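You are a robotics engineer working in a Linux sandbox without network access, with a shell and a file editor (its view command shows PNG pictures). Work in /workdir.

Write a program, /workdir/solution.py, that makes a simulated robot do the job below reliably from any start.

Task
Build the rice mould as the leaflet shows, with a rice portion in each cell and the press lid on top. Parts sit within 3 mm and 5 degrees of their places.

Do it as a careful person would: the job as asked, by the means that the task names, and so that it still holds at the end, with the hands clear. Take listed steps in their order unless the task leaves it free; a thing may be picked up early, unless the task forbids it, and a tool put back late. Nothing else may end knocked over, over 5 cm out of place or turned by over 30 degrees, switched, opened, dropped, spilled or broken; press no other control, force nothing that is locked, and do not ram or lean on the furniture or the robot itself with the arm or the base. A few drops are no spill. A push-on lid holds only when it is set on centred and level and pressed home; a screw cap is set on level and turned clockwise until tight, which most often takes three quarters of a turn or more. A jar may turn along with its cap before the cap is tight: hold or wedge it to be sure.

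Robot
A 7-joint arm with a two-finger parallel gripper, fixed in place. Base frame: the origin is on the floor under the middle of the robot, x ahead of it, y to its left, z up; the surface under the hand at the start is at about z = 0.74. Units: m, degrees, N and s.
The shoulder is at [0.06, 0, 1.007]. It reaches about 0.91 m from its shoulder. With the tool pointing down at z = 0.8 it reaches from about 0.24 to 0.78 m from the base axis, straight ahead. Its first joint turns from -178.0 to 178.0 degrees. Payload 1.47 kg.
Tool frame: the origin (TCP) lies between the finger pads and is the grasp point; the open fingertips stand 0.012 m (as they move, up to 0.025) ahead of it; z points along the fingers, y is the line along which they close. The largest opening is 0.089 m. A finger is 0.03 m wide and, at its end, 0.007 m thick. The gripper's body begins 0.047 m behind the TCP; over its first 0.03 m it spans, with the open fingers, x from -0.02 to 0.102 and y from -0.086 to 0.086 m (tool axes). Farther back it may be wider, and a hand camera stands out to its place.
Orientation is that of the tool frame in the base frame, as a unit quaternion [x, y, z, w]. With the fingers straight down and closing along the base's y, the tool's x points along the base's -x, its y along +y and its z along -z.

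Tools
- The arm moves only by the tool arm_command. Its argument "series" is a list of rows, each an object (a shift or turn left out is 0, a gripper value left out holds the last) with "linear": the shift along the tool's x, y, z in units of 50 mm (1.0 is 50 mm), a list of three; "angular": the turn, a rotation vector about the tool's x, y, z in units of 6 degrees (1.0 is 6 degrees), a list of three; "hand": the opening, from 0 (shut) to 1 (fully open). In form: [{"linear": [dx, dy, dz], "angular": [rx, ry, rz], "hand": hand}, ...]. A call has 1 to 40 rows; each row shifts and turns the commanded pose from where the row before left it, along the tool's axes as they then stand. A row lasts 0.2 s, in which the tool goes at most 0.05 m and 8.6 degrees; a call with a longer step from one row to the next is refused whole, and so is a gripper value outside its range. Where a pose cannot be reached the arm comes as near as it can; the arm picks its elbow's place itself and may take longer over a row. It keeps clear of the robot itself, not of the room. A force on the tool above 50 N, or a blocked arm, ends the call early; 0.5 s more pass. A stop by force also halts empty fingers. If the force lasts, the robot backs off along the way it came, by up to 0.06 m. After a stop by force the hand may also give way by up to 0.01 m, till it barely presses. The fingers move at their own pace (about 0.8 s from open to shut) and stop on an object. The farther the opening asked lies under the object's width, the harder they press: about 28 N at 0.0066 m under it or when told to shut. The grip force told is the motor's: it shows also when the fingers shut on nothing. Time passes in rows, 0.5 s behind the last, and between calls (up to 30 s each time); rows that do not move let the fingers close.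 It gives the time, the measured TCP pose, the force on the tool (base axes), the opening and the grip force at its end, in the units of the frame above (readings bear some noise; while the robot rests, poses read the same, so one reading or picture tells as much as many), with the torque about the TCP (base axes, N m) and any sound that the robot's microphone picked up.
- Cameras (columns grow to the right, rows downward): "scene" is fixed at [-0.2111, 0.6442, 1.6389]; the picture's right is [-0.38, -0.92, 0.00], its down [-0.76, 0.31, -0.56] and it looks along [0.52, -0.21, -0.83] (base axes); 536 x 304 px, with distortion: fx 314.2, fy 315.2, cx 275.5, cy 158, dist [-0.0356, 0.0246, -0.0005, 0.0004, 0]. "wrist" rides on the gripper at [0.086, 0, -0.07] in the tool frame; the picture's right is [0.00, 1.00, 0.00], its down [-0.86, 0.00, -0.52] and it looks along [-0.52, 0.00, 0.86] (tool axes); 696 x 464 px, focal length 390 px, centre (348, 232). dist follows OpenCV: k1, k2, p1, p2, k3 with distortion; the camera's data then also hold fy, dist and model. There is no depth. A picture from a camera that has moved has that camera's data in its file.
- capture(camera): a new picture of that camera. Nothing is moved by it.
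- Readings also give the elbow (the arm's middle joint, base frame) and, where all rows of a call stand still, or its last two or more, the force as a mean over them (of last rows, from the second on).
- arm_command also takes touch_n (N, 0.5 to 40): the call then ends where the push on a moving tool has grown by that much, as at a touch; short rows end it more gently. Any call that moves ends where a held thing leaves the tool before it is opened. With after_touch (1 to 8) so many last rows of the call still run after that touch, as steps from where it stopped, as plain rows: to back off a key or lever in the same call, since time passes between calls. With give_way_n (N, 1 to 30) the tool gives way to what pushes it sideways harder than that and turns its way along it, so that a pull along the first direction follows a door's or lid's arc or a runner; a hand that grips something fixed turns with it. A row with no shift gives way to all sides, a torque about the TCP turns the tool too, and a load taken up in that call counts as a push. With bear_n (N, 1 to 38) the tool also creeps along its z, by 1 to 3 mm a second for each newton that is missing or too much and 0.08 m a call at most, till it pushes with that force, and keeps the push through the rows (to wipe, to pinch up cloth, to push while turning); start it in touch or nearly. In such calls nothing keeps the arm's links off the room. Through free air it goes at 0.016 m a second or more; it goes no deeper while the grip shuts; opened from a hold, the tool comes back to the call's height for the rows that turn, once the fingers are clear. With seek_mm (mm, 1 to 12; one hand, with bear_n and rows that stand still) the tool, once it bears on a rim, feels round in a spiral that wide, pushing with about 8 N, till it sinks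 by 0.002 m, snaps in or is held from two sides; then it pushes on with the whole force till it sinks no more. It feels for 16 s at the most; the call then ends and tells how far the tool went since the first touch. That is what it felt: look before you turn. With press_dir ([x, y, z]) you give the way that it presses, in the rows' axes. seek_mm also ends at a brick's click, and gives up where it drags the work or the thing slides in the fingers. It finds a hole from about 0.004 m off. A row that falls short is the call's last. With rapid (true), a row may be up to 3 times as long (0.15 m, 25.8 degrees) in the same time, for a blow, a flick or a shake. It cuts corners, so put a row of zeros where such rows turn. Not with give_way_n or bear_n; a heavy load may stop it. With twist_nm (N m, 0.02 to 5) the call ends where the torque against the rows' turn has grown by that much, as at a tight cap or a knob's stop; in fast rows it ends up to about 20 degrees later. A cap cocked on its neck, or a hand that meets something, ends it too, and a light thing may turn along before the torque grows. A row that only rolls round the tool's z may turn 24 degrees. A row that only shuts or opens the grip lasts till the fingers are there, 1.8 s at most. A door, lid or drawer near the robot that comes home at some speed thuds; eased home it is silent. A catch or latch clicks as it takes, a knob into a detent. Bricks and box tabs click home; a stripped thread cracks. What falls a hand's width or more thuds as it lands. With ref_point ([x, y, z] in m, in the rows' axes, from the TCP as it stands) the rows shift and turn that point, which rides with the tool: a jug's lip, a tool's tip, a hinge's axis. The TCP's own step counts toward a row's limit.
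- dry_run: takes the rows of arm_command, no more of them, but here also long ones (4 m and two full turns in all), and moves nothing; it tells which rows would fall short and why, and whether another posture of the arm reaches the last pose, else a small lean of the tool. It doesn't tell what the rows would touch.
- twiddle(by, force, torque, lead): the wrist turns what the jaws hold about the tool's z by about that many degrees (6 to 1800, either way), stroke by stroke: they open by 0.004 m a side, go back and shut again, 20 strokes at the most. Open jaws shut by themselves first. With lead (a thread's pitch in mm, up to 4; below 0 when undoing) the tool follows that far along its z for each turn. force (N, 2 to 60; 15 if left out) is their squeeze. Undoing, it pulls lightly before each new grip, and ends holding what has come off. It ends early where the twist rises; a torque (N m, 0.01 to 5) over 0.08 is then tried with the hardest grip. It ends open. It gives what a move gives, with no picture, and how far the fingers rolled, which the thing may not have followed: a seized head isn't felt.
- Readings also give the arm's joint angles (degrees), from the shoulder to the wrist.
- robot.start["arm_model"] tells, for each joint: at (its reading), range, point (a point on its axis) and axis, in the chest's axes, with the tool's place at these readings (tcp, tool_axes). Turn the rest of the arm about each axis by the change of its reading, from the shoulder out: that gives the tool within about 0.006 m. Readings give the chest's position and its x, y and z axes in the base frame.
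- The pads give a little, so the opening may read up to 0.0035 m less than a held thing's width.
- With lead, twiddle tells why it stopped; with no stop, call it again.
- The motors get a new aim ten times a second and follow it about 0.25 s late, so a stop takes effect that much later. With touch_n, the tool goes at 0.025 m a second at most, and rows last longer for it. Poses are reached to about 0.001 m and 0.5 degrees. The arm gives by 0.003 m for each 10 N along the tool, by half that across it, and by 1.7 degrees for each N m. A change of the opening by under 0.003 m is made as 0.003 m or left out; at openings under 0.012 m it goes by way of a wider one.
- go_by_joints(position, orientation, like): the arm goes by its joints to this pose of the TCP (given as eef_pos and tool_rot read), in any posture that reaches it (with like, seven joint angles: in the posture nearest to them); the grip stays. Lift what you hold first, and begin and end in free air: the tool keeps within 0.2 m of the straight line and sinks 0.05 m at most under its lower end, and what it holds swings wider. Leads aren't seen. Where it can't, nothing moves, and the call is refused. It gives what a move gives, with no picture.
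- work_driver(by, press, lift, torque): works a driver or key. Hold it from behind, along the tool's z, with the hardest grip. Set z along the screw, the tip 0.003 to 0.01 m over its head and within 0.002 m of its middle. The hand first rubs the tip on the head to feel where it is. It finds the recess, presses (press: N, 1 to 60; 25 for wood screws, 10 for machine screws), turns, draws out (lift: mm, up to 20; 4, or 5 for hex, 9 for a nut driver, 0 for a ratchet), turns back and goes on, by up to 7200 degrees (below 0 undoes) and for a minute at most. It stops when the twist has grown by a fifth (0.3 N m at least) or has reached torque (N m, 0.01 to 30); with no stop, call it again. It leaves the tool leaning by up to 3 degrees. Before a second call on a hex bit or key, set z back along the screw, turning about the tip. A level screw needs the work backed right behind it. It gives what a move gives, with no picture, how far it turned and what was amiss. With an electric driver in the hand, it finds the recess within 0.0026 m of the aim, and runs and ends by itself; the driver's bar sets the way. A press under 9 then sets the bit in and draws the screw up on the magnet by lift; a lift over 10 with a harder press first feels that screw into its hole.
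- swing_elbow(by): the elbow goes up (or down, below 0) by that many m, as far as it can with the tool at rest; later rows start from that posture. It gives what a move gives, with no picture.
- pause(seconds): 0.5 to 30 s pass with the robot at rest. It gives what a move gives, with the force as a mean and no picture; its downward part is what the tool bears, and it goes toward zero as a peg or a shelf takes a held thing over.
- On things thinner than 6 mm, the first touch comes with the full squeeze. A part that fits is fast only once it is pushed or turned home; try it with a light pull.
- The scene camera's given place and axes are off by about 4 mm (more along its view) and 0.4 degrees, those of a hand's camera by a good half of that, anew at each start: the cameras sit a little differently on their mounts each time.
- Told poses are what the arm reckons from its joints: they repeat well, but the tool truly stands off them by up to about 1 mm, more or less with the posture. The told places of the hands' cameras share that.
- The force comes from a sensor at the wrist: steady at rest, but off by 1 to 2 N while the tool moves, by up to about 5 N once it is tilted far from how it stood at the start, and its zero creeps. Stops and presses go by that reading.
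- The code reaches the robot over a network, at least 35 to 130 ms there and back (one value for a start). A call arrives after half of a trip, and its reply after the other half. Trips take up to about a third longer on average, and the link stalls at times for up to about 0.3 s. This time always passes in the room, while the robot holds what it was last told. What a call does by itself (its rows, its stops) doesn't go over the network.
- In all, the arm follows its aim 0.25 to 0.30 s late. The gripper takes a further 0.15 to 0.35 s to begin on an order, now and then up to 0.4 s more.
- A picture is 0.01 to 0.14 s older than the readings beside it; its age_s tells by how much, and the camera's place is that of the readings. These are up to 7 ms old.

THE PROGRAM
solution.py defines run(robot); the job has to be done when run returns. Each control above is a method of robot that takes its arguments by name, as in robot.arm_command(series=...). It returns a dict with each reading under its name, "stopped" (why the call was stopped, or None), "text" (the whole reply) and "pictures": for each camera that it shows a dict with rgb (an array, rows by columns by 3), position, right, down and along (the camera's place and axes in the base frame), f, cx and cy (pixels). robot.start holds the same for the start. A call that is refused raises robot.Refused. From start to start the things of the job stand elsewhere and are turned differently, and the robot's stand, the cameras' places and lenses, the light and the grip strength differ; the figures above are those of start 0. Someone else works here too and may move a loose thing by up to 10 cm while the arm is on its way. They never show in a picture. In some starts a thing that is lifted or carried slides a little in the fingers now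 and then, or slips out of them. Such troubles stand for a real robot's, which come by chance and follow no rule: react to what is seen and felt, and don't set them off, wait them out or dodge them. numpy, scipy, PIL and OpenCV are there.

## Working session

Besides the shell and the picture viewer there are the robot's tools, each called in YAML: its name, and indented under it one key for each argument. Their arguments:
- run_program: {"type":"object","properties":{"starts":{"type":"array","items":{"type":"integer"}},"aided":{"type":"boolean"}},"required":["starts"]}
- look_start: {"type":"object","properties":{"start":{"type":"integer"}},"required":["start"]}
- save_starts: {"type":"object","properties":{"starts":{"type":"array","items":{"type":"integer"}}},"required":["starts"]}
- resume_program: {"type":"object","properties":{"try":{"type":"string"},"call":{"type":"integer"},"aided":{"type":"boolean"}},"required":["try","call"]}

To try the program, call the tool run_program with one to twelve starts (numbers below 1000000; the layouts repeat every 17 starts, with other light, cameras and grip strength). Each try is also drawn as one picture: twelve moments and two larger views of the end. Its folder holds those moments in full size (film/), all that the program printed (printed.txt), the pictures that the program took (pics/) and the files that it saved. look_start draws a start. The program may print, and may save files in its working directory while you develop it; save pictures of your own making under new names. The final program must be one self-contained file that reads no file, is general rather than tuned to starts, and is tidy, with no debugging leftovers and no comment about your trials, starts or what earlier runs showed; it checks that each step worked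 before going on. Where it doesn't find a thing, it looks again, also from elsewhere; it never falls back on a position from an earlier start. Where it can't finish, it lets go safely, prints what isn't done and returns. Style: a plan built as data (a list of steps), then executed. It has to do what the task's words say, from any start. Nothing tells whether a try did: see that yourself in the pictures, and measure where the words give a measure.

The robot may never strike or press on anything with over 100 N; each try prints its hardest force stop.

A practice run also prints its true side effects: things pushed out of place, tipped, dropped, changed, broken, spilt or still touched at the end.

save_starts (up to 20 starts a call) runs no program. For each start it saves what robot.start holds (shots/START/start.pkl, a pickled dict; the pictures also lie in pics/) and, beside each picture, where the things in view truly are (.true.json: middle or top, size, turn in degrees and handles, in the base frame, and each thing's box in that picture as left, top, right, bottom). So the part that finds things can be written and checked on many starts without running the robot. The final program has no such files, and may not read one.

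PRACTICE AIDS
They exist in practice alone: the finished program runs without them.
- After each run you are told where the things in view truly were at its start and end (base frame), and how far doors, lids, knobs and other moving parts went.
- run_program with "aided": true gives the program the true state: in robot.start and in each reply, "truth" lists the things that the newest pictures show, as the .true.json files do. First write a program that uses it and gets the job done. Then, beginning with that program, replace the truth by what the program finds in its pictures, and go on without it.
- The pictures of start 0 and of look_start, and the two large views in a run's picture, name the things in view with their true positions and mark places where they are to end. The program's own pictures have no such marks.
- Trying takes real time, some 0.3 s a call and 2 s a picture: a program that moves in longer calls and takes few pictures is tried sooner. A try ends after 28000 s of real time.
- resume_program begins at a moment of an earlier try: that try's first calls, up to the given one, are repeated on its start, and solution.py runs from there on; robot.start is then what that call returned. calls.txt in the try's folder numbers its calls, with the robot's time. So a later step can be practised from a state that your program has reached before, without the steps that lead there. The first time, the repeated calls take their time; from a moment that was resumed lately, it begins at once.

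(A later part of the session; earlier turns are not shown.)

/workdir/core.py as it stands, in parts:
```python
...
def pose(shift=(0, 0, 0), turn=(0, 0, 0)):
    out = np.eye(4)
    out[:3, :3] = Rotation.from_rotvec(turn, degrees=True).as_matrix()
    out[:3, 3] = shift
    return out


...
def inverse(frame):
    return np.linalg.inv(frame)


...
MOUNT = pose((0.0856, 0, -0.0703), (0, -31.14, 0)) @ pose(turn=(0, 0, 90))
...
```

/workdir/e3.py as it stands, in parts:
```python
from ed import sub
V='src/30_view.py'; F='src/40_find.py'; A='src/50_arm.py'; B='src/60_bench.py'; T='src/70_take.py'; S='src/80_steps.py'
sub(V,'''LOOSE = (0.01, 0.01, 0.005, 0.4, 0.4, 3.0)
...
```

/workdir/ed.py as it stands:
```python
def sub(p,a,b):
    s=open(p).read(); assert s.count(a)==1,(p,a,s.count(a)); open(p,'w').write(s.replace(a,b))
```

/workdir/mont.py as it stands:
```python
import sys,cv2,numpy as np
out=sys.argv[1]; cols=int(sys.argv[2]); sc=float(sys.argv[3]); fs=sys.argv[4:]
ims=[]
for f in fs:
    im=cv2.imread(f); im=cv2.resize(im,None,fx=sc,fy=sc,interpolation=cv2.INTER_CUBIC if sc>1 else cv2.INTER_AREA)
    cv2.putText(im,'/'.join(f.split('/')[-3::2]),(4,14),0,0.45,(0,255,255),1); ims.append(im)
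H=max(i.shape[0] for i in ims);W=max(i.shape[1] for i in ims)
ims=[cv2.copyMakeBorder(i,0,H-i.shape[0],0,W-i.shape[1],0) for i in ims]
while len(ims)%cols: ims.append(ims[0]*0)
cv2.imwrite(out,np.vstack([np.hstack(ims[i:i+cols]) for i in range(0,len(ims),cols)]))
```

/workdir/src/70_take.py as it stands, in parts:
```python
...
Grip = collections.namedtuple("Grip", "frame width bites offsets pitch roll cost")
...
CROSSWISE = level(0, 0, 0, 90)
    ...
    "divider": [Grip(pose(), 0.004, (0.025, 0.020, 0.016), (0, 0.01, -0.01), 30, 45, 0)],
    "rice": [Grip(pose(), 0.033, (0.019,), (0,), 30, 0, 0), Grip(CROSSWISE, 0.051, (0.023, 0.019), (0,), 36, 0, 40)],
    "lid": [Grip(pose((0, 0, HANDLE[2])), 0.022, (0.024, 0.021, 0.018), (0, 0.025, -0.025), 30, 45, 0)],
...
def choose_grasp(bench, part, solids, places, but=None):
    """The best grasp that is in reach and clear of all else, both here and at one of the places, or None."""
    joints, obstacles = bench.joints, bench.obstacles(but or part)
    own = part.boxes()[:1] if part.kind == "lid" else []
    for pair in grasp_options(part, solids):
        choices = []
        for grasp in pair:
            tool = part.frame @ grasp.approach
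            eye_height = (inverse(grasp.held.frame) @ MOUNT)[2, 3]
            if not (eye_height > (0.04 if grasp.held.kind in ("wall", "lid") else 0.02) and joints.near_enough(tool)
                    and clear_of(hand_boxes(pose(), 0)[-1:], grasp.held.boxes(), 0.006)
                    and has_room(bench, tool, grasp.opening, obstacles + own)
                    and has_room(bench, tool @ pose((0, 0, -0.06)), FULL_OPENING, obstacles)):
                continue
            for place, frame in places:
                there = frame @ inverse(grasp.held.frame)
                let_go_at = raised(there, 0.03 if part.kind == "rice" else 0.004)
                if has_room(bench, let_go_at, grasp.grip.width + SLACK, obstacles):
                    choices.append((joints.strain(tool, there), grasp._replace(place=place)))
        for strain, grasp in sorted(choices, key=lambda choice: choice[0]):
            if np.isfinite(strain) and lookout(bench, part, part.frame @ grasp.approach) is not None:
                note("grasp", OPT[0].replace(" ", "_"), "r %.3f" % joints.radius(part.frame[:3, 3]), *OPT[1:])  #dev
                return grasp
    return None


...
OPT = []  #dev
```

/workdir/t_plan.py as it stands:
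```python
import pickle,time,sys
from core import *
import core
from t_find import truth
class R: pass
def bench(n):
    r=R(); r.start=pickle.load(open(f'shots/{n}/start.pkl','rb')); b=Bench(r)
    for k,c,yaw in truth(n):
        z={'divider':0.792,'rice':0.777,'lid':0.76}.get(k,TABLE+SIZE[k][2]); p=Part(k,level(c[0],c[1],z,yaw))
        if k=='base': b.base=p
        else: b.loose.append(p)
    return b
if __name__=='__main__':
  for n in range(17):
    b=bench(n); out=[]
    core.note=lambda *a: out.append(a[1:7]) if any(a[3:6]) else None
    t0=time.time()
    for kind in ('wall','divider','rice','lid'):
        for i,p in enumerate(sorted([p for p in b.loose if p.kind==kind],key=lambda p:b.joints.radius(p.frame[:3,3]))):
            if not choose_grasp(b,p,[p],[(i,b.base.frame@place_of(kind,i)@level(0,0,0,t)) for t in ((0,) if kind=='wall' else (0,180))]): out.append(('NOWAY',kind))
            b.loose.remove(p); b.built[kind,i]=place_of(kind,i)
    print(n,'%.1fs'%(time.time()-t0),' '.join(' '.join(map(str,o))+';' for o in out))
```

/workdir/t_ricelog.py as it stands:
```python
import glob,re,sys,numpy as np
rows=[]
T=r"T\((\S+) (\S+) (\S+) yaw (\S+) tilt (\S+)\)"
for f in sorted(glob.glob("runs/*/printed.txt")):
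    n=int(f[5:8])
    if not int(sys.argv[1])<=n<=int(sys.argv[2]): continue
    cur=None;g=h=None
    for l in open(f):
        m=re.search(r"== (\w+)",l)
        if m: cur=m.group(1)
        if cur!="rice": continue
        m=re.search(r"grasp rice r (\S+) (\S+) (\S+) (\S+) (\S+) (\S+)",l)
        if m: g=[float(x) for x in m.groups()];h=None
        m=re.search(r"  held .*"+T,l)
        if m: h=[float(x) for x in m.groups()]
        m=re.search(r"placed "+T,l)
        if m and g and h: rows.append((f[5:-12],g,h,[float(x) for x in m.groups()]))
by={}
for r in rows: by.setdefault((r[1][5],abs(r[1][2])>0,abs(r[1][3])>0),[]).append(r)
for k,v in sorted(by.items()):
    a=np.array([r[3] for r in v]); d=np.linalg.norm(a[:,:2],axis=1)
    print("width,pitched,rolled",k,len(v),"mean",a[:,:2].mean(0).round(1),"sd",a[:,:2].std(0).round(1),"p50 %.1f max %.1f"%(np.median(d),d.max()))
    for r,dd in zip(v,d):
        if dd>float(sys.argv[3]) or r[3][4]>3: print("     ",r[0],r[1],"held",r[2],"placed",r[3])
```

```bash
cd /workdir && for s in 10 44; do echo "=== $s"; sed -n '/== rice portion [34]/,$p' runs/045_start$s/printed.txt | grep -v "track" | cut -c1-170 | head -60; done; grep -E "TROUBLE|LOST" runs/045_start10/printed.txt | head -5
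```

```text
=== 10
 374.4 == rice portion 3
 374.4 grasp rice r 0.763 0 24 0 0.019 0.033
 382.7   confirm rice [-6.67 -2.39 0.00 | 0.00 0.00 -5.08] T(12.8 0.9 0.0 yaw 0 tilt 0)
 387.6   grip 0.0323 3.5 [0.2, 0.6, 1.4] [-0.47 0.35 -0.05 | -0.15 -0.03 0.08]
 392.5   dip 0.022
 400.0   inhand 0.0323 4.3 T(12.3 0.6 0.7 yaw 1 tilt 0)
 400.0   held [3.11 0.00 -0.04 | 0.00 -0.00 -0.00] T(9.2 0.6 0.7 yaw 1 tilt 0)
 407.4   check rice 0.94820076
 407.4   placed T(-5.8 -0.4 7.5 yaw 0 tilt 34)
 407.4 == rice portion 4
 407.4 grasp rice r 0.716 0 -6 0 0.023 0.051
 416.4   confirm rice [1.62 -3.88 0.00 | 0.00 0.00 -4.57] T(2.6 1.3 0.0 yaw -1 tilt 0)
 422.3 STOPPED stopped in row 1: the held thing left the tool; the commanded pose is now the measured one [0.5918, -0.4726, 0.7776] 0.049
 423.1   grip 0.0498 3.4 [0.3, 0.2, 0.5] [0.40 0.07 -0.34 | 0.21 -0.05 -0.07]
 431.2   inhand 0.0498 3.2 T(-0.0 0.6 0.3 yaw -0 tilt 0)
 431.2   held [0.00 0.25 -0.00 | 0.00 -0.00 -0.00] T(-0.0 0.4 0.3 yaw -0 tilt 0)
rice portion 4: a wall leans in its groove
 431.2 TROUBLE a wall leans in its groove
 453.8 survey {'rice': [0.93, 0.89]}
 472.7 grasp rice r 0.747 0 -12 0 0.023 0.051
 480.3   confirm rice [1.42 -3.53 0.00 | 0.00 0.00 -4.34] T(2.9 0.4 0.0 yaw -3 tilt 0)
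 486.5   grip 0.0502 3.6 [0.3, 0.4, 0.3] [0.37 -0.28 -0.20 | 0.21 -0.02 -0.10]
 494.9   inhand 0.0502 3.5 T(0.4 -0.5 0.3 yaw -0 tilt 0)
 494.9   held [0.00 -0.23 0.00 | -0.00 -0.00 0.00] T(0.4 -0.2 0.3 yaw -0 tilt 0)
rice portion 4: a wall leans in its groove
 494.9 TROUBLE a wall leans in its groove
 517.2 survey {'rice': [0.93, 0.89]}
 534.9 grasp rice r 0.716 0 -6 0 0.023 0.051
 540.9   confirm rice [1.55 -3.72 0.00 | 0.00 0.00 -5.86] T(2.0 1.2 0.0 yaw -1 tilt 0)
 547.0 STOPPED stopped in row 1: the held thing left the tool; the commanded pose is now the measured one [0.5943, -0.47, 0.7777] 0.0502
 547.8   grip 0.0498 2.8 [0.2, 0.1, 0.6] [-0.21 -0.25 -0.38 | 0.07 0.01 -0.26]
 556.1   inhand 0.0498 2.5 T(0.6 1.3 0.8 yaw -0 tilt 0)
 556.1   held [-0.00 1.00 -0.01 | 0.00 -0.00 0.00] T(0.6 0.3 0.8 yaw -0 tilt 0)
rice portion 4: a wall leans in its groove
 556.1 TROUBLE a wall leans in its groove
 576.6 survey {'rice': [0.93, 0.88]}
 593.9 grasp rice r 0.747 0 -12 0 0.023 0.051
 600.8   confirm rice [1.64 -3.23 0.00 | 0.00 0.00 -4.04] T(2.7 0.3 0.0 yaw -2 tilt 0)
 607.9   grip 0.0498 3.5 [0.6, -0.4, 1.0] [0.03 0.08 0.97 | -0.02 0.23 0.16]
 615.2   inhand 0.0498 3.5 T(0.5 -0.4 1.6 yaw -0 tilt 0)
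 615.2   held [0.00 -0.23 0.00 | -0.00 -0.00 -0.00] T(0.5 -0.1 1.6 yaw -0 tilt 0)
rice portion 4: a wall leans in its groove
 615.2 TROUBLE a wall leans in its groove
 636.2 survey {'rice': [0.92, 0.88]}
 653.4 grasp rice r 0.718 0 -6 0 0.023 0.051
 661.0   confirm rice [1.60 -3.38 0.00 | 0.00 0.00 -5.03] T(2.8 1.0 0.0 yaw -2 tilt 0)
 666.2   grip 0.0498 3.5 [0.1, 0.2, 1.2] [-0.36 -0.32 0.11 | 0.01 -0.15 -0.01]
 674.4   inhand 0.0498 2.8 T(0.6 0.5 0.5 yaw -1 tilt 0)
 674.4   held [-0.00 0.37 -0.00 | -0.00 0.00 0.00] T(0.6 0.1 0.5 yaw -1 tilt 0)
rice portion 4: a wall leans in its groove
 674.4 TROUBLE a wall leans in its groove
 695.8 survey {'rice': [0.93, 0.88]}
 713.3 grasp rice r 0.748 0 -12 0 0.023 0.051
 719.4   confirm rice [1.22 -3.53 0.00 | 0.00 0.00 -3.67] T(2.6 -0.1 0.0 yaw -3 tilt 0)
 724.2   grip 0.0502 3.2 [0.0, 0.2, 1.0] [-0.02 -0.17 -0.27 | -0.15 0.01 -0.03]
 731.3   inhand 0.0502 3.5 T(0.3 -0.0 0.1 yaw -2 tilt 0)
 731.3   held [0.00 -0.00 0.00 | 0.00 0.00 -0.00] T(0.3 -0.0 0.1 yaw -2 tilt 0)
rice portion 4: a wall leans in its groove
 731.3 TROUBLE a wall leans in its groove
 752.6 survey {'rice': [0.92, 0.88]}
=== 44
 339.1 == rice portion 3
 339.1 grasp rice r 0.705 0 0 0 0.019 0.033
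 344.2   confirm rice [3.20 -0.06 0.00 | 0.00 0.00 -3.39] T(-0.3 -0.2 0.0 yaw -3 tilt 0)
 349.3   grip 0.032 3.6 [-0.4, 0.1, 0.9] [0.13 0.34 -0.58 | -0.13 0.09 -0.00]
 358.8   inhand 0.032 3.6 T(0.5 0.7 0.0 yaw -0 tilt 0)
 358.8   held [0.24 0.00 0.00 | -0.00 0.00 0.00] T(0.3 0.7 0.0 yaw -0 tilt 0)
 365.9   check rice 0.99773175
 365.9   placed T(-0.3 0.7 -0.5 yaw 1 tilt 0)
 365.9 == rice portion 4
 365.9 grasp rice r 0.744 0 18 0 0.019 0.033
 375.5   confirm rice [-6.55 -0.76 0.00 | 0.00 0.00 -6.81] T(9.1 1.0 0.0 yaw 0 tilt 0)
 380.9   grip 0.032 4.5 [-0.2, -0.4, 1.6] [-0.16 -0.17 -0.31 | 0.13 -0.22 0.03]
 389.7   inhand 0.032 4.3 T(10.4 -0.6 0.3 yaw 1 tilt 0)
 389.7   held [0.60 -0.00 -0.01 | 0.00 -0.00 0.00] T(9.8 -0.6 0.3 yaw 1 tilt 0)
rice portion 4: the rice portion does not go in
 392.4 TROUBLE the rice portion does not go in
 395.6   inhand 0.032 4.4 T(8.7 -0.5 0.6 yaw 1 tilt 3)
 395.6   held [-1.35 0.00 0.02 | 0.00 0.00 -0.00] T(10.1 -0.5 0.6 yaw 1 tilt 3)
 402.9   check rice 0.9052744
 402.9   placed T(-4.3 0.9 8.5 yaw -0 tilt 42)
 402.9 == rice portion 5
 402.9 grasp rice r 0.760 0 24 0 0.019 0.033
 410.5   confirm rice [-7.87 -0.48 0.00 | 0.00 0.00 -4.78] T(11.3 0.4 0.0 yaw -0 tilt 0)
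 415.4   grip 0.032 3.3 [0.0, -0.1, 0.8] [-0.05 -0.21 -0.62 | -0.05 -0.02 -0.21]
 425.6   inhand 0.032 3.8 T(12.1 -0.1 -0.6 yaw 1 tilt 0)
 425.6   held [2.74 0.00 -0.03 | -0.00 -0.00 -0.00] T(9.3 -0.1 -0.5 yaw 1 tilt 0)
 432.9   check rice 0.98807144
 432.9   placed T(-3.5 0.0 -0.5 yaw 2 tilt 0)
 432.9 == press lid
 432.9 grasp lid r 0.765 0 0 -15 0.024 0.022
 437.4   confirm 1.00 2 [-0.91 0.52 0.00 | 0.00 0.00 -0.14] T(0.9 -1.3 0.0 yaw -0 tilt 0)
 442.5   grip 0.022 27.8 [-2.9, 0.2, 6.5] [-0.00 1.49 -5.01 | 0.08 0.14 0.19]
 450.2   inhand 0.022 28.5 T(1.3 1.0 2.7 yaw -0 tilt 1)
 450.2   hold quality 0.99
 450.2   held [0.00 0.54 2.91 | 0.04 0.04 0.25] T(1.3 0.4 -0.2 yaw -1 tilt 1)
press lid: a wall leans in its groove
 450.2 TROUBLE a wall leans in its groove
 472.9 survey {'lid': [1.0]}
 492.2 grasp lid r 0.768 0 0 -15 0.024 0.022
 498.9   confirm 0.97 2 [0.18 -0.09 0.00 | 0.00 0.00 -0.03] T(-0.2 -1.5 0.0 yaw -0 tilt 0)
 505.7   grip 0.022 27.9 [-2.6, 0.1, 6.2] [-0.08 0.97 -4.31 | 0.12 -0.29 0.24]
 515.0   inhand 0.022 28.0 T(0.4 0.7 3.8 yaw -0 tilt 1)
 515.0   hold quality 0.97
 515.0   held [0.01 0.49 3.80 | 0.03 -0.31 0.23] T(0.4 0.2 -0.0 yaw -1 tilt 1)
 521.5   seat 0 [-0.84 -0.29 -14.11 | 0.06 -0.45 0.32] [-0.1, -0.3, -1.6] [0.07, -0.07, 0.0]
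press lid: the lid does not go in
 521.5 TROUBLE the lid does not go in
 525.5   inhand 0.022 27.6 T(1.0 0.0 0.3 yaw -0 tilt 1)
 525.5   hold quality 0.93
 525.5   held [-0.01 0.07 -0.12 | 0.00 0.16 -0.12] T(1.0 -0.0 0.4 yaw 0 tilt 1)
 532.2   seat 0 [0.76 0.23 -13.69 | 0.04 -0.10 -0.04] [-0.1, -0.4, -1.5] [0.08, -0.09, 0.0]
press lid: the lid does not go in
 532.2 TROUBLE the lid does not go in
 557.8 survey {'lid': [1.0]}
 557.8 grasp lid r 0.773 0 0 -15 0.024 0.022
 565.4   confirm 0.96 2 [0.41 0.03 0.00 | 0.00 0.00 -0.06] T(-0.6 -0.9 0.0 yaw -1 tilt 0)
 572.1   grip 0.0 15.5 [-0.5, -0.8, 0.8] [-0.14 -0.42 0.19 | 0.29 -0.35 0.34]
press lid: the lid is not in the fingers
 573.0 TROUBLE the lid is not in the fingers
 573.0 LOST lid [826.66 -127.25 787.48 | -12.45 -10.21 78.81]
 349.8 TROUBLE the fingers met something on their way to the rice
 431.2 TROUBLE a wall leans in its groove
 494.9 TROUBLE a wall leans in its groove
 556.1 TROUBLE a wall leans in its groove
 615.2 TROUBLE a wall leans in its groove
```

```bash
cd /workdir && cat > pics_at.py <<'EOF'
import sys,glob,json,re
d=sys.argv[1]; calls=[l.split() for l in open(d+'/calls.txt')]
caps=[float(c[1]) for c in calls if len(c)>3 and c[3]=='capture']
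pics=sorted(glob.glob(d+'/pics/*_wrist.png'),key=lambda p:int(p.split('/')[-1].split('_')[0]))[1:]
assert len(caps)==len(pics),(len(caps),len(pics))
for t in sys.argv[2:]: print(pics[min(range(len(caps)),key=lambda k:abs(caps[k]-float(t)))],end=' ')
EOF
python mont.py m_a.png 3 0.75 $(python pics_at.py runs/045_start44 375.5 389.7 402.9) $(python pics_at.py runs/045_start10 382.7 400 407.4); sed -n '/^class View/,/^class Scan/p' src/30_view.py
```

```text
class View:
    """A wrist picture with the table's colour cast taken out, and the pixels that the fingers leave free."""

    def __init__(self, picture, correction, opening):
        self.told = camera_frame(picture)
        self.tool = self.told @ inverse(MOUNT)
        self.camera = self.told @ correction
        self.focal, self.centre = picture["f"], np.array([picture["cx"], picture["cy"]]) - 0.5
        rgb = np.asarray(picture["rgb"], np.float32)
        some = rgb[::4, ::4].reshape(-1, 3) + 1
        grey = some[(some.min(1) > 0.78 * some.max(1)) & (some.min(1) > 50) & (some.max(1) < 245)]
        if len(grey) < 300:
            grey = np.full((1, 3), 128, np.float32)
        self.rgb = rgb / np.median(grey / grey.mean(1, keepdims=True), axis=0)
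        self.grey = float(np.median(grey))
        covered = np.zeros(rgb.shape[:2], np.uint8)
        for frame, half in finger_boxes(self.tool, opening):
            self.paint(covered, box_corners(frame, half))
        for sign in (-1, 1):
            link = [(x, sign * y, z) for x in (-0.02, 0.02) for y, z in
                    ((opening / 2 + 0.02, fingertip(opening) - 0.045), (opening / 2 + 0.035, -0.05), (0.02, -0.05))]
            self.paint(covered, apply(self.tool, link))
        self.free = cv2.dilate(covered, np.ones((9, 9), np.uint8)) == 0
        self.free[:2], self.free[-2:], self.free[:, :2], self.free[:, -2:] = False, False, False, False

    def project(self, points):
        local = apply(inverse(self.camera), points)
        return self.centre + self.focal * local[..., :2] / np.maximum(local[..., 2:], 1e-3)

    def ground(self, pixels, height):
        """Where the rays through these pixels meet a level plane."""
        flat = (np.asarray(pixels, float) - self.centre) / self.focal
        rays = np.concatenate([flat, np.ones_like(flat[..., :1])], -1) @ self.camera[:3, :3].T
        return self.camera[:3, 3] + rays * (height - self.camera[2, 3]) / np.minimum(rays[..., 2:], -0.05)

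    def paint(self, mask, points):
        hull = cv2.convexHull(np.clip(self.project(points), -5000, 5000).round().astype(np.int32))
        cv2.fillConvexPoly(mask, hull, 1)

    def without(self, parts, margin=0.001):
        """The same view with the pixels of these parts left out."""
        covered = np.zeros(self.free.shape, np.uint8)
        for frame, half in (box for part in parts for box in part.boxes()):
            corners = box_corners(frame, half + margin)
            inside = np.linspace(corners[:4], corners[4:], 30).reshape(-1, 3)
            inside = inside[apply(inverse(self.camera), inside)[:, 2] > 0.02]
            if len(inside):
                self.paint(covered, inside)
        other = copy.copy(self)
        other.free = self.free & (covered == 0)
        return other

    def sample(self, image, pixels):
        pixels = np.asarray(pixels, np.float32)
        grid = pixels.reshape(len(pixels), -1, 2)
        out = cv2.remap(image, grid[..., 0], grid[..., 1], cv2.INTER_LINEAR, borderMode=cv2.BORDER_REPLICATE)
        return out.reshape(pixels.shape[:-1] + image.shape[2:])

    def shows(self, points, boxes=()):
        """Which points lie in the free picture with none of the boxes in front of them."""
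        pixel = np.clip(self.project(points).round(), 0, np.array(self.free.shape[::-1]) - 1).astype(int)
        seen = self.free[pixel[..., 1], pixel[..., 0]]
        for frame, half in boxes:
            eye = apply(inverse(frame), self.camera[:3, 3])
            rays = apply(inverse(frame), points) - eye + 1e-9
            near, far = (-half - eye) / rays, (half - eye) / rays
            enter, leave = np.minimum(near, far).max(-1), np.maximum(near, far).min(-1)
            seen &= ~((enter < leave) & (enter < 0.995) & (leave > 0))
        return seen

    def colour(self, kind):
        """How much each pixel looks like that kind of part, from 0 to 1."""
        smooth = cv2.GaussianBlur(self.rgb, (0, 0), 1.0) + 4
        red, green, blue = np.log(smooth).transpose(2, 0, 1)
        warm, yellow, light = red - green, green - blue, smooth.mean(2) / self.grey
        if kind.endswith("divider"):
            like = ramp(-warm, 0.04, 0.14) * ramp(yellow, 0.0, 0.06)
        elif kind in ("base", "lid"):
            like = ramp(warm, 0.1, 0.22) * ramp(-warm, -0.8, -0.65) * ramp(yellow / np.maximum(warm, 0.1), 0.2, 0.45)
        elif kind == "rice":
            like = (ramp(warm, -0.15, -0.08) * ramp(-warm, -0.3, -0.15) * ramp(warm + yellow, 0.03, 0.1)
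                    * ramp(light, 0.4, 0.8))
        elif kind == "rack":
            like = ramp(yellow, 0.12, 0.25) * ramp(yellow - warm, -0.02, 0.1)
        else:
            like = ramp(light, 0.95, 1.3) * ramp(-np.abs(warm), -0.2, -0.12) * ramp(-np.abs(yellow), -0.3, -0.2)
        return like.astype(np.float32)


class Scan:
```

View /workdir/m_a.png

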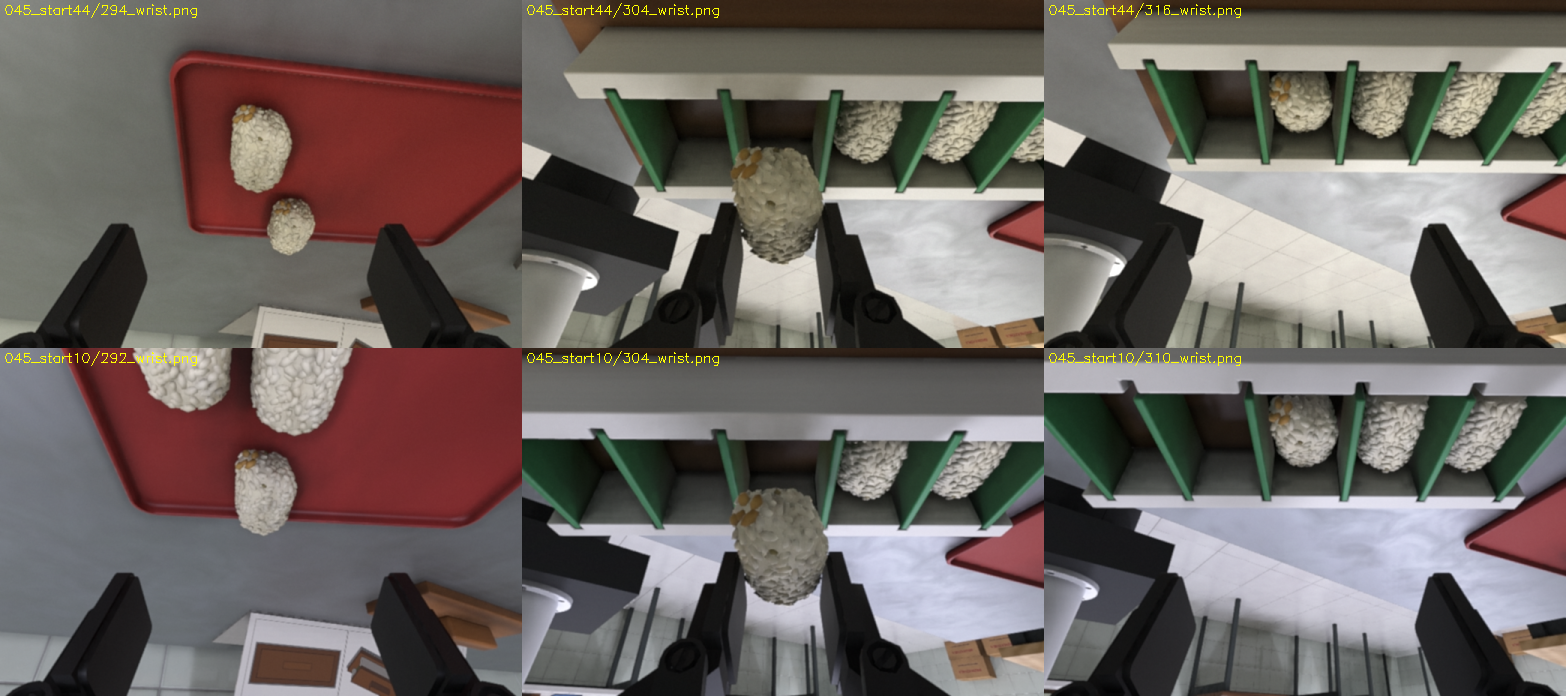

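```bash
cd /workdir && python - <<'EOF'
from ed import sub
sub('src/70_take.py','''"rice": [Grip(pose(), 0.033, (0.019,), (0,), 30, 0, 0), Grip(CROSSWISE, 0.051, (0.023, 0.019), (0,), 36, 0, 40)],''',
 '''"rice": [Grip(CROSSWISE, 0.051, (0.023, 0.019), (0,), 36, 0, 0), Grip(pose(), 0.033, (0.019,), (0,), 30, 0, 40)],''')
sub('src/70_take.py','''*OPT[1:])  #dev''','''*OPT[1:], "eye %.3f" % (inverse(grasp.held.frame) @ MOUNT)[2, 3])  #dev''')
EOF
sh mk.sh; sed -i 's/out.append(a\[1:7\]) if any(a\[3:6\])/out.append(a[1:]) if (any(a[3:6]) or 0.033 == a[7]) and a[1]==sys.argv[1]/' t_plan.py; OMP_NUM_THREADS=1 python t_plan.py rice 2>&1 | cut -c1-260
```

```text
0 0.4s rice r 0.724 0 6 0 0.023 0.051 eye 0.080; rice r 0.734 0 6 0 0.023 0.051 eye 0.080;
1 0.5s rice r 0.633 0 -6 0 0.023 0.051 eye 0.062;
2 0.4s 
3 0.4s 
4 0.4s 
5 0.4s 
6 0.6s 
7 0.4s 
8 0.4s 
9 0.6s 
10 0.4s rice r 0.742 0 12 0 0.023 0.051 eye 0.088; rice r 0.757 0 12 0 0.023 0.051 eye 0.088;
11 0.5s rice r 0.747 0 18 0 0.023 0.051 eye 0.043;
12 0.4s 
13 0.4s 
14 0.4s 
15 0.5s 
16 0.4s 
```

```bash
cd /workdir && cp core.py solution.py
```

```text
(no output)
```

run_program:
  starts: [0,10,11,1,3,9,6,12]
  aided: true

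```text
start 0: the program ran to its end; ended at 458 s after 322 calls; force stops 0; side effects: none; picture: runs/046_start0/film.png
truly, at the start (base frame, m): mould base middle [0.353, 0.315, 0.753], turned -56.0 degrees; slotted wall middle [0.33, 0.713, 0.765], turned -55.0 degrees; slotted wall middle [0.261, 0.631, 0.765], turned 149.0 degrees; divider middle [0.121, 0.64, 0.772], turned -46.0 degrees; divider middle [0.146, 0.614, 0.772], turned -46.0 degrees; divider middle [0.171, 0.588, 0.772], turned -46.0 degrees; divider middle [0.196, 0.562, 0.772], turned -46.0 degrees; divider middle [0.221, 0.536, 0.772], turned -46.0 degrees; divider middle [0.246, 0.51, 0.772], turned -46.0 degrees; rice portion middle [0.645, 0.139, 0.76], turned -18.0 degrees; rice portion middle [0.711, 0.117, 0.76], turned -18.0 degrees; rice portion middle [0.778, 0.096, 0.76], turned -18.0 degrees; rice portion middle [0.703, 0.206, 0.76], turned -18.0 degrees; rice portion middle [0.77, 0.185, 0.76], turned -18.0 degrees; press lid middle [0.536, 0.483, 0.764], turned 118.0 degrees; red tray middle [0.724, 0.156, 0.745], turned -18.0 degrees
truly, at the end (base frame, m): mould base middle [0.352, 0.315, 0.753], turned -56.0 degrees; slotted wall middle [0.382, 0.334, 0.781], turned -56.0 degrees; slotted wall middle [0.324, 0.295, 0.781], turned 124.0 degrees; divider middle [0.287, 0.41, 0.786], turned -56.0 degrees; press lid middle [0.353, 0.315, 0.825], turned 124.0 degrees; divider rack middle [0.184, 0.574, 0.751], turned -46.0 degrees

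start 10: the program ran to its end; ended at 518 s after 346 calls; force stops 0; side effects: none; picture: runs/046_start10/film.png
truly, at the start (base frame, m): mould base middle [0.526, -0.09, 0.753], turned -50.0 degrees; slotted wall middle [0.766, 0.162, 0.765], turned -93.0 degrees; slotted wall middle [0.718, 0.193, 0.765], turned 88.0 degrees; divider middle [0.512, 0.285, 0.772], turned -61.0 degrees; divider middle [0.53, 0.253, 0.772], turned -61.0 degrees; divider middle [0.548, 0.222, 0.772], turned -61.0 degrees; divider middle [0.565, 0.19, 0.772], turned -61.0 degrees; divider middle [0.583, 0.159, 0.772], turned -61.0 degrees; divider middle [0.601, 0.128, 0.772], turned -61.0 degrees; rice portion middle [0.555, -0.38, 0.76], turned -74.0 degrees; rice portion middle [0.575, -0.448, 0.76], turned -74.0 degrees; rice portion middle [0.594, -0.515, 0.76], turned -74.0 degrees; rice portion middle [0.644, -0.391, 0.76], turned -74.0 degrees; rice portion middle [0.663, -0.458, 0.76], turned -74.0 degrees; press lid middle [0.815, -0.126, 0.764], turned -101.0 degrees; divider rack middle [0.556, 0.206, 0.751], turned -61.0 degrees
truly, at the end (base frame, m): mould base middle [0.526, -0.09, 0.753], turned -50.0 degrees; slotted wall middle [0.499, -0.114, 0.781], turned 130.0 degrees; slotted wall middle [0.553, -0.068, 0.781], turned -50.0 degrees; press lid middle [0.526, -0.091, 0.824], turned 130.0 degrees; divider rack middle [0.557, 0.205, 0.751], turned -60.0 degrees; red tray middle [0.615, -0.436, 0.745], turned -74.0 degrees

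start 11: the program ran to its end; ended at 527 s after 359 calls; force stops 0; side effects: none; picture: runs/046_start11/film.png
truly, at the start (base frame, m): mould base middle [0.487, -0.025, 0.753], turned -175.0 degrees; slotted wall middle [0.708, 0.245, 0.765], turned -85.0 degrees; slotted wall middle [0.654, 0.198, 0.765], turned 85.0 degrees; divider middle [0.554, 0.3, 0.772], turned -107.0 degrees; divider middle [0.544, 0.266, 0.772], turned -107.0 degrees; divider middle [0.533, 0.231, 0.772], turned -107.0 degrees; divider middle [0.523, 0.197, 0.772], turned -107.0 degrees; divider middle [0.513, 0.162, 0.772], turned -107.0 degrees; divider middle [0.503, 0.128, 0.772], turned -107.0 degrees; rice portion middle [0.588, -0.328, 0.76], turned -92.0 degrees; rice portion middle [0.586, -0.398, 0.76], turned -92.0 degrees; rice portion middle [0.584, -0.468, 0.76], turned -92.0 degrees; rice portion middle [0.669, -0.365, 0.76], turned -92.0 degrees; rice portion middle [0.667, -0.435, 0.76], turned -92.0 degrees; press lid middle [0.751, -0.095, 0.764], turned -111.0 degrees; divider rack middle [0.528, 0.214, 0.751], turned -107.0 degrees
truly, at the end (base frame, m): mould base middle [0.487, -0.025, 0.753], turned -175.0 degrees; slotted wall middle [0.49, -0.06, 0.781], turned -175.0 degrees; press lid middle [0.487, -0.024, 0.824], turned -175.0 degrees; divider rack middle [0.528, 0.213, 0.751], turned -106.0 degrees; red tray middle [0.628, -0.399, 0.745], turned -92.0 degrees

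start 1: the program ran to its end; ended at 484 s after 341 calls; force stops 0; side effects: none; picture: runs/046_start1/film.png
truly, at the start (base frame, m): mould base middle [0.38, 0.035, 0.753], turned -142.0 degrees; slotted wall middle [0.673, 0.37, 0.765], turned -74.0 degrees; slotted wall middle [0.585, 0.39, 0.765], turned 95.0 degrees; divider middle [0.407, 0.403, 0.772], turned -84.0 degrees; divider middle [0.411, 0.367, 0.772], turned -84.0 degrees; divider middle [0.415, 0.332, 0.772], turned -84.0 degrees; divider middle [0.419, 0.296, 0.772], turned -84.0 degrees; divider middle [0.423, 0.26, 0.772], turned -84.0 degrees; divider middle [0.427, 0.224, 0.772], turned -84.0 degrees; rice portion middle [0.587, -0.19, 0.76], turned -124.0 degrees; rice portion middle [0.547, -0.248, 0.76], turned -124.0 degrees; rice portion middle [0.508, -0.305, 0.76], turned -124.0 degrees; rice portion middle [0.635, -0.265, 0.76], turned -124.0 degrees; rice portion middle [0.596, -0.322, 0.76], turned -124.0 degrees; press lid middle [0.628, 0.047, 0.764], turned -104.0 degrees; red tray middle [0.581, -0.271, 0.745], turned -124.0 degrees
truly, at the end (base frame, m): mould base middle [0.38, 0.035, 0.753], turned -142.0 degrees; slotted wall middle [0.401, 0.007, 0.781], turned -142.0 degrees; slotted wall middle [0.358, 0.063, 0.781], turned 38.0 degrees; press lid middle [0.38, 0.036, 0.824], turned -142.0 degrees; divider rack middle [0.417, 0.312, 0.751], turned -84.0 degrees; red tray middle [0.582, -0.271, 0.745], turned -124.0 degrees

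start 3: the program ran to its end; ended at 461 s after 318 calls; force stops 0; side effects: none; picture: runs/046_start3/film.png
truly, at the start (base frame, m): mould base middle [0.493, -0.064, 0.753], turned 10.0 degrees; slotted wall middle [0.716, 0.339, 0.765], turned -90.0 degrees; slotted wall middle [0.615, 0.339, 0.765], turned 74.0 degrees; divider middle [0.457, 0.39, 0.772], turned -77.0 degrees; divider middle [0.466, 0.355, 0.772], turned -77.0 degrees; divider middle [0.474, 0.32, 0.772], turned -77.0 degrees; divider middle [0.482, 0.285, 0.772], turned -77.0 degrees; divider middle [0.491, 0.25, 0.772], turned -77.0 degrees; divider middle [0.499, 0.215, 0.772], turned -77.0 degrees; rice portion middle [0.537, -0.236, 0.76], turned -91.0 degrees; rice portion middle [0.536, -0.306, 0.76], turned -91.0 degrees; rice portion middle [0.535, -0.376, 0.76], turned -91.0 degrees; rice portion middle [0.618, -0.272, 0.76], turned -91.0 degrees; rice portion middle [0.617, -0.342, 0.76], turned -91.0 degrees; press lid middle [0.585, 0.105, 0.764], turned -10.0 degrees; red tray middle [0.577, -0.307, 0.745], turned -91.0 degrees
truly, at the end (base frame, m): mould base middle [0.493, -0.064, 0.753], turned 10.0 degrees; slotted wall middle [0.499, -0.099, 0.781], turned -170.0 degrees; slotted wall middle [0.487, -0.03, 0.781], turned 10.0 degrees; divider middle [0.38, -0.083, 0.786], turned -170.0 degrees; press lid middle [0.494, -0.064, 0.824], turned 10.0 degrees; red tray middle [0.577, -0.307, 0.745], turned -91.0 degrees

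start 9: the program ran to its end; ended at 542 s after 355 calls; force stops 0; side effects: none; picture: runs/046_start9/film.png
truly, at the start (base frame, m): mould base middle [0.671, -0.049, 0.753], turned -100.0 degrees; slotted wall middle [0.893, 0.226, 0.765], turned -88.0 degrees; slotted wall middle [0.811, 0.294, 0.765], turned 68.0 degrees; divider middle [0.662, 0.341, 0.772], turned -96.0 degrees; divider middle [0.659, 0.305, 0.772], turned -96.0 degrees; divider middle [0.655, 0.269, 0.772], turned -96.0 degrees; divider middle [0.651, 0.234, 0.772], turned -96.0 degrees; divider middle [0.647, 0.198, 0.772], turned -96.0 degrees; divider middle [0.644, 0.162, 0.772], turned -96.0 degrees; rice portion middle [0.545, -0.293, 0.76], turned -87.0 degrees; rice portion middle [0.548, -0.363, 0.76], turned -87.0 degrees; rice portion middle [0.552, -0.433, 0.76], turned -87.0 degrees; rice portion middle [0.628, -0.324, 0.76], turned -87.0 degrees; rice portion middle [0.632, -0.394, 0.76], turned -87.0 degrees; press lid middle [0.86, -0.074, 0.764], turned -95.0 degrees
truly, at the end (base frame, m): mould base middle [0.671, -0.049, 0.753], turned -100.0 degrees; slotted wall middle [0.705, -0.056, 0.781], turned -100.0 degrees; divider middle [0.65, -0.163, 0.786], turned -100.0 degrees; press lid middle [0.672, -0.049, 0.824], turned 80.0 degrees; divider rack middle [0.653, 0.251, 0.751], turned -96.0 degrees; red tray middle [0.589, -0.361, 0.745], turned -87.0 degrees; mould leaflet middle [1.071, -0.155, 0.873], turned -87.0 degrees

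start 6: the program ran to its end; ended at 491 s after 324 calls; force stops 0; side effects: none; picture: runs/046_start6/film.png
truly, at the start (base frame, m): mould base middle [0.534, 0.026, 0.753], turned -22.0 degrees; slotted wall middle [0.853, 0.356, 0.765], turned -112.0 degrees; slotted wall middle [0.735, 0.375, 0.765], turned 89.0 degrees; divider middle [0.602, 0.425, 0.772], turned -127.0 degrees; divider middle [0.58, 0.396, 0.772], turned -127.0 degrees; divider middle [0.559, 0.367, 0.772], turned -127.0 degrees; divider middle [0.538, 0.338, 0.772], turned -127.0 degrees; divider middle [0.516, 0.309, 0.772], turned -127.0 degrees; divider middle [0.495, 0.28, 0.772], turned -127.0 degrees; rice portion middle [0.667, -0.174, 0.76], turned -110.0 degrees; rice portion middle [0.642, -0.24, 0.76], turned -110.0 degrees; rice portion middle [0.618, -0.305, 0.76], turned -110.0 degrees; rice portion middle [0.731, -0.235, 0.76], turned -110.0 degrees; rice portion middle [0.707, -0.301, 0.76], turned -110.0 degrees; press lid middle [0.785, 0.081, 0.764], turned -82.0 degrees; red tray middle [0.681, -0.254, 0.745], turned -110.0 degrees
truly, at the end (base frame, m): mould base middle [0.534, 0.026, 0.753], turned -22.0 degrees; slotted wall middle [0.522, -0.007, 0.781], turned 158.0 degrees; slotted wall middle [0.548, 0.058, 0.781], turned -22.0 degrees; press lid middle [0.535, 0.027, 0.824], turned -22.0 degrees; divider rack middle [0.547, 0.351, 0.751], turned -126.0 degrees; red tray middle [0.681, -0.254, 0.745], turned -110.0 degrees

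start 12: the program ran to its end; ended at 459 s after 319 calls; force stops 0; side effects: none; picture: runs/046_start12/film.png
truly, at the start (base frame, m): mould base middle [0.513, 0.063, 0.753], turned -95.0 degrees; slotted wall middle [0.637, 0.331, 0.765], turned -97.0 degrees; slotted wall middle [0.585, 0.365, 0.765], turned 90.0 degrees; divider middle [0.396, 0.43, 0.772], turned -57.0 degrees; divider middle [0.416, 0.4, 0.772], turned -57.0 degrees; divider middle [0.436, 0.37, 0.772], turned -57.0 degrees; divider middle [0.456, 0.34, 0.772], turned -57.0 degrees; divider middle [0.476, 0.31, 0.772], turned -57.0 degrees; divider middle [0.495, 0.28, 0.772], turned -57.0 degrees; rice portion middle [0.463, -0.183, 0.76], turned -83.0 degrees; rice portion middle [0.472, -0.252, 0.76], turned -83.0 degrees; rice portion middle [0.481, -0.322, 0.76], turned -83.0 degrees; rice portion middle [0.548, -0.207, 0.76], turned -83.0 degrees; rice portion middle [0.557, -0.276, 0.76], turned -83.0 degrees; press lid middle [0.71, -0.03, 0.764], turned 90.0 degrees; divider rack middle [0.446, 0.355, 0.751], turned -57.0 degrees
truly, at the end (base frame, m): mould base middle [0.513, 0.063, 0.753], turned -95.0 degrees; slotted wall middle [0.547, 0.06, 0.781], turned -95.0 degrees; slotted wall middle [0.477, 0.066, 0.781], turned 85.0 degrees; divider middle [0.502, -0.052, 0.786], turned -94.0 degrees; press lid middle [0.512, 0.063, 0.824], turned -94.0 degrees; mould leaflet middle [0.877, 0.087, 0.873], turned -89.0 degrees; divider rack middle [0.448, 0.353, 0.751], turned -56.0 degrees; red tray middle [0.513, -0.247, 0.745], turned -83.0 degrees
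```

```bash
cd /workdir && python t_ricelog.py 46 46 1.6; for d in runs/046_*; do sed -n '/== rice portion 1/,$p' $d/printed.txt | grep -E "TROUBLE|LOST|STOPPED" | cut -c1-90 | sed "s|^|${d#runs/046_} |"; done | head -30; for d in runs/046_*; do sed -n '/== rice portion 1/,/== press/p' $d/printed.txt | grep -E " grip " | awk '{printf "%s/%s ",$3,$4}'; echo; done; sed -n '/== rice portion 1/,$p' runs/046_start0/printed.txt | grep -E "track|seat|placed|check|centre" | cut -c1-150 | tail -12
```

```text
width,pitched,rolled (0.033, True, False) 1 mean [1.9 1.4] sd [0. 0.] p50 2.4 max 2.4
      046_start6 [0.715, 0.0, 6.0, 0.0, 0.019, 0.033] held [2.7, 0.2, -4.2, 0.0, 3.0] placed [1.9, 1.4, -0.5, -0.0, 0.0]
width,pitched,rolled (0.051, False, False) 31 mean [ 0.  -0.2] sd [1.2 1.3] p50 1.1 max 4.5
      046_start0 [0.679, 0.0, 0.0, 0.0, 0.023, 0.051] held [0.7, 3.6, -7.4, -0.0, 1.0] placed [0.7, -4.4, 1.5, 1.0, 28.0]
      046_start1 [0.563, 0.0, 0.0, 0.0, 0.023, 0.051] held [0.2, -2.8, 0.1, -3.0, 0.0] placed [0.4, -1.7, -0.5, 1.0, 0.0]
      046_start1 [0.638, 0.0, 0.0, 0.0, 0.023, 0.051] held [0.2, -2.3, 0.7, -2.0, 0.0] placed [-0.1, -2.3, -0.5, 2.0, 0.0]
      046_start1 [0.554, 0.0, 0.0, 0.0, 0.023, 0.051] held [0.4, -1.6, 0.6, -30.0, 90.0] placed [-0.6, -1.5, -0.5, 90.0, 90.0]
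      046_start11 [0.663, 0.0, 0.0, 0.0, 0.023, 0.051] held [-0.5, 0.4, -0.5, -0.0, 0.0] placed [3.3, 0.0, -0.5, -0.0, 0.0]
      046_start11 [0.714, 0.0, 0.0, 0.0, 0.023, 0.051] held [0.3, -1.3, 1.2, -4.0, 0.0] placed [-0.0, -1.8, -0.5, 2.0, 0.0]
      046_start12 [0.529, 0.0, 0.0, 0.0, 0.023, 0.051] held [2.1, 0.0, 0.9, -2.0, 1.0] placed [-2.7, -0.2, -0.5, 1.0, 0.0]
      046_start12 [0.574, 0.0, 0.0, 0.0, 0.023, 0.051] held [2.2, -0.1, 0.2, -2.0, 1.0] placed [-1.8, -0.6, -0.5, 1.0, 0.0]
      046_start6 [0.632, 0.0, 0.0, 0.0, 0.023, 0.051] held [0.5, 0.3, 0.8, -0.0, 0.0] placed [1.4, 1.7, -0.5, -0.0, 0.0]
      046_start6 [0.633, 0.0, 0.0, 0.0, 0.023, 0.051] held [-0.1, -2.2, 1.0, -3.0, 0.0] placed [1.2, 3.2, -0.5, 3.0, 0.0]
      046_start6 [0.639, 0.0, 0.0, 0.0, 0.023, 0.051] held [0.5, 0.4, 0.5, -1.0, 0.0] placed [1.4, 0.9, -0.5, 3.0, 0.0]
      046_start9 [0.611, 0.0, 0.0, 0.0, 0.023, 0.051] held [-0.5, 0.8, 0.4, -1.0, 0.0] placed [-1.5, -0.6, -0.5, 3.0, 0.0]
width,pitched,rolled (0.051, True, False) 8 mean [ 0.  -0.6] sd [0.5 0.9] p50 1.1 max 2.0
      046_start1 [0.548, 0.0, -6.0, 0.0, 0.023, 0.051] held [0.3, -3.1, 0.7, -2.0, 0.0] placed [0.3, -2.0, -0.5, -0.0, 0.0]
      046_start11 [0.718, 0.0, -6.0, 0.0, 0.023, 0.051] held [-0.2, -0.0, 0.6, -4.0, 45.0] placed [-0.8, -0.9, -0.5, 1.0, 45.0]
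start1  315.4 STOPPED stopped in row 1: the held thing left the tool; the commanded pose is now t
start1  315.4 TROUBLE a move was stopped: stopped in row 1: the held thing left the tool; th
start1  315.4 LOST rice [547.69 -253.80 806.97 | -0.44 0.22 150.41]
start1  336.6 TROUBLE the fingers met something on their way to the rice
start1  427.0 STOPPED stopped in row 1: the held thing left the tool; the commanded pose is now t
start10  323.5 STOPPED stopped in row 1: the held thing left the tool; the commanded pose is now t
start10  459.7 TROUBLE the lid is not in the fingers
start10  459.7 LOST lid [818.89 -127.57 784.57 | -12.21 -10.46 78.97]
start11  309.2 STOPPED stopped in row 1: the held thing left the tool; the commanded pose is now t
start11  365.2 STOPPED stopped in row 1: the held thing left the tool; the commanded pose is now t
start11  367.4 STOPPED stopped in row 1: the held thing left the tool; the commanded pose is now t
start11  367.4 TROUBLE a move was stopped: stopped in row 1: the held thing left the tool; th
start11  367.4 LOST rice [585.75 -466.57 807.11 | -0.13 -0.38 -178.87]
start11  416.7 STOPPED stopped in row 1: the held thing left the tool; the commanded pose is now t
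start11  416.7 TROUBLE a move was stopped: stopped in row 1: the held thing left the tool; th
start11  416.7 LOST rice [669.42 -434.77 805.06 | -0.36 -0.11 -178.56]
0.0497/4.0 0.0497/4.3 0.0497/4.6 0.0497/4.4 0.0497/3.5 
0.0499/5.5 0.0493/8.7 0.0506/5.2 0.0499/4.7 0.0506/4.7 0.0486/3.5 
0.0502/3.3 0.0502/3.3 0.0502/3.1 0.0502/2.7 0.0502/2.9 
0.0496/3.8 0.0496/3.9 0.0492/10.8 0.0504/6.7 0.0476/22.2 0.0504/6.3 0.0496/4.2 
0.0506/2.8 0.0499/2.8 0.0506/2.8 0.0499/2.3 0.0506/2.8 
0.0499/3.6 0.0499/2.6 0.0499/2.7 0.0504/3.5 0.0499/2.6 
0.05/3.5 0.0505/4.0 0.05/2.9 0.0321/3.9 0.0508/4.5 
0.05/2.7 0.05/2.7 0.05/2.9 0.05/2.7 0.05/3.7 
 391.1   track [1.   0.99 1.  ] [-0.04 -0.04 0.00 | 0.00 0.00 0.04] [0.41 -0.17 0.00 | 0.00 0.00 0.03] [-0.49 0.10 0.00 | 0.00 0.00 0.06]
 391.1   check rice 0.9797317
 391.1   placed T(0.2 -0.4 -0.5 yaw 2 tilt 0)
 410.8   track [1. 1. 1.] [0.06 -0.37 0.00 | 0.00 0.00 -0.00] [0.59 -0.53 0.00 | 0.00 0.00 -0.01] [-0.46 -0.21 0.00 | 0.00 0.00 0.00]
 417.5   track [1. 1. 1.] [-0.03 0.10 0.00 | 0.00 0.00 -0.01] [0.36 -0.05 0.00 | 0.00 0.00 -0.02] [-0.42 0.24 0.00 | 0.00 0.00 0.00]
 417.5   check rice 1.0
 417.5   placed T(0.4 -0.4 -0.5 yaw 1 tilt 0)
 432.6   track [1. 1. 1.] [1.06 0.62 0.00 | 0.00 0.00 -0.03] [1.58 0.55 0.00 | 0.00 0.00 -0.02] [0.54 0.68 0.00 | 0.00 0.00 -0.04]
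 439.6   seat 0 [0.23 0.44 -1.16 | -0.05 -0.13 0.05] [-0.1, -0.2, -2.3] [0.02, 0.02, 0.01]
 446.5   centre [ 0.0023 -0.0057]
 457.5   check 1.00 [-1.32 -0.29 0.53 | -0.17 -0.75 -0.18]
 457.5   placed T(-0.7 -0.1 1.0 yaw -0 tilt 0)
```

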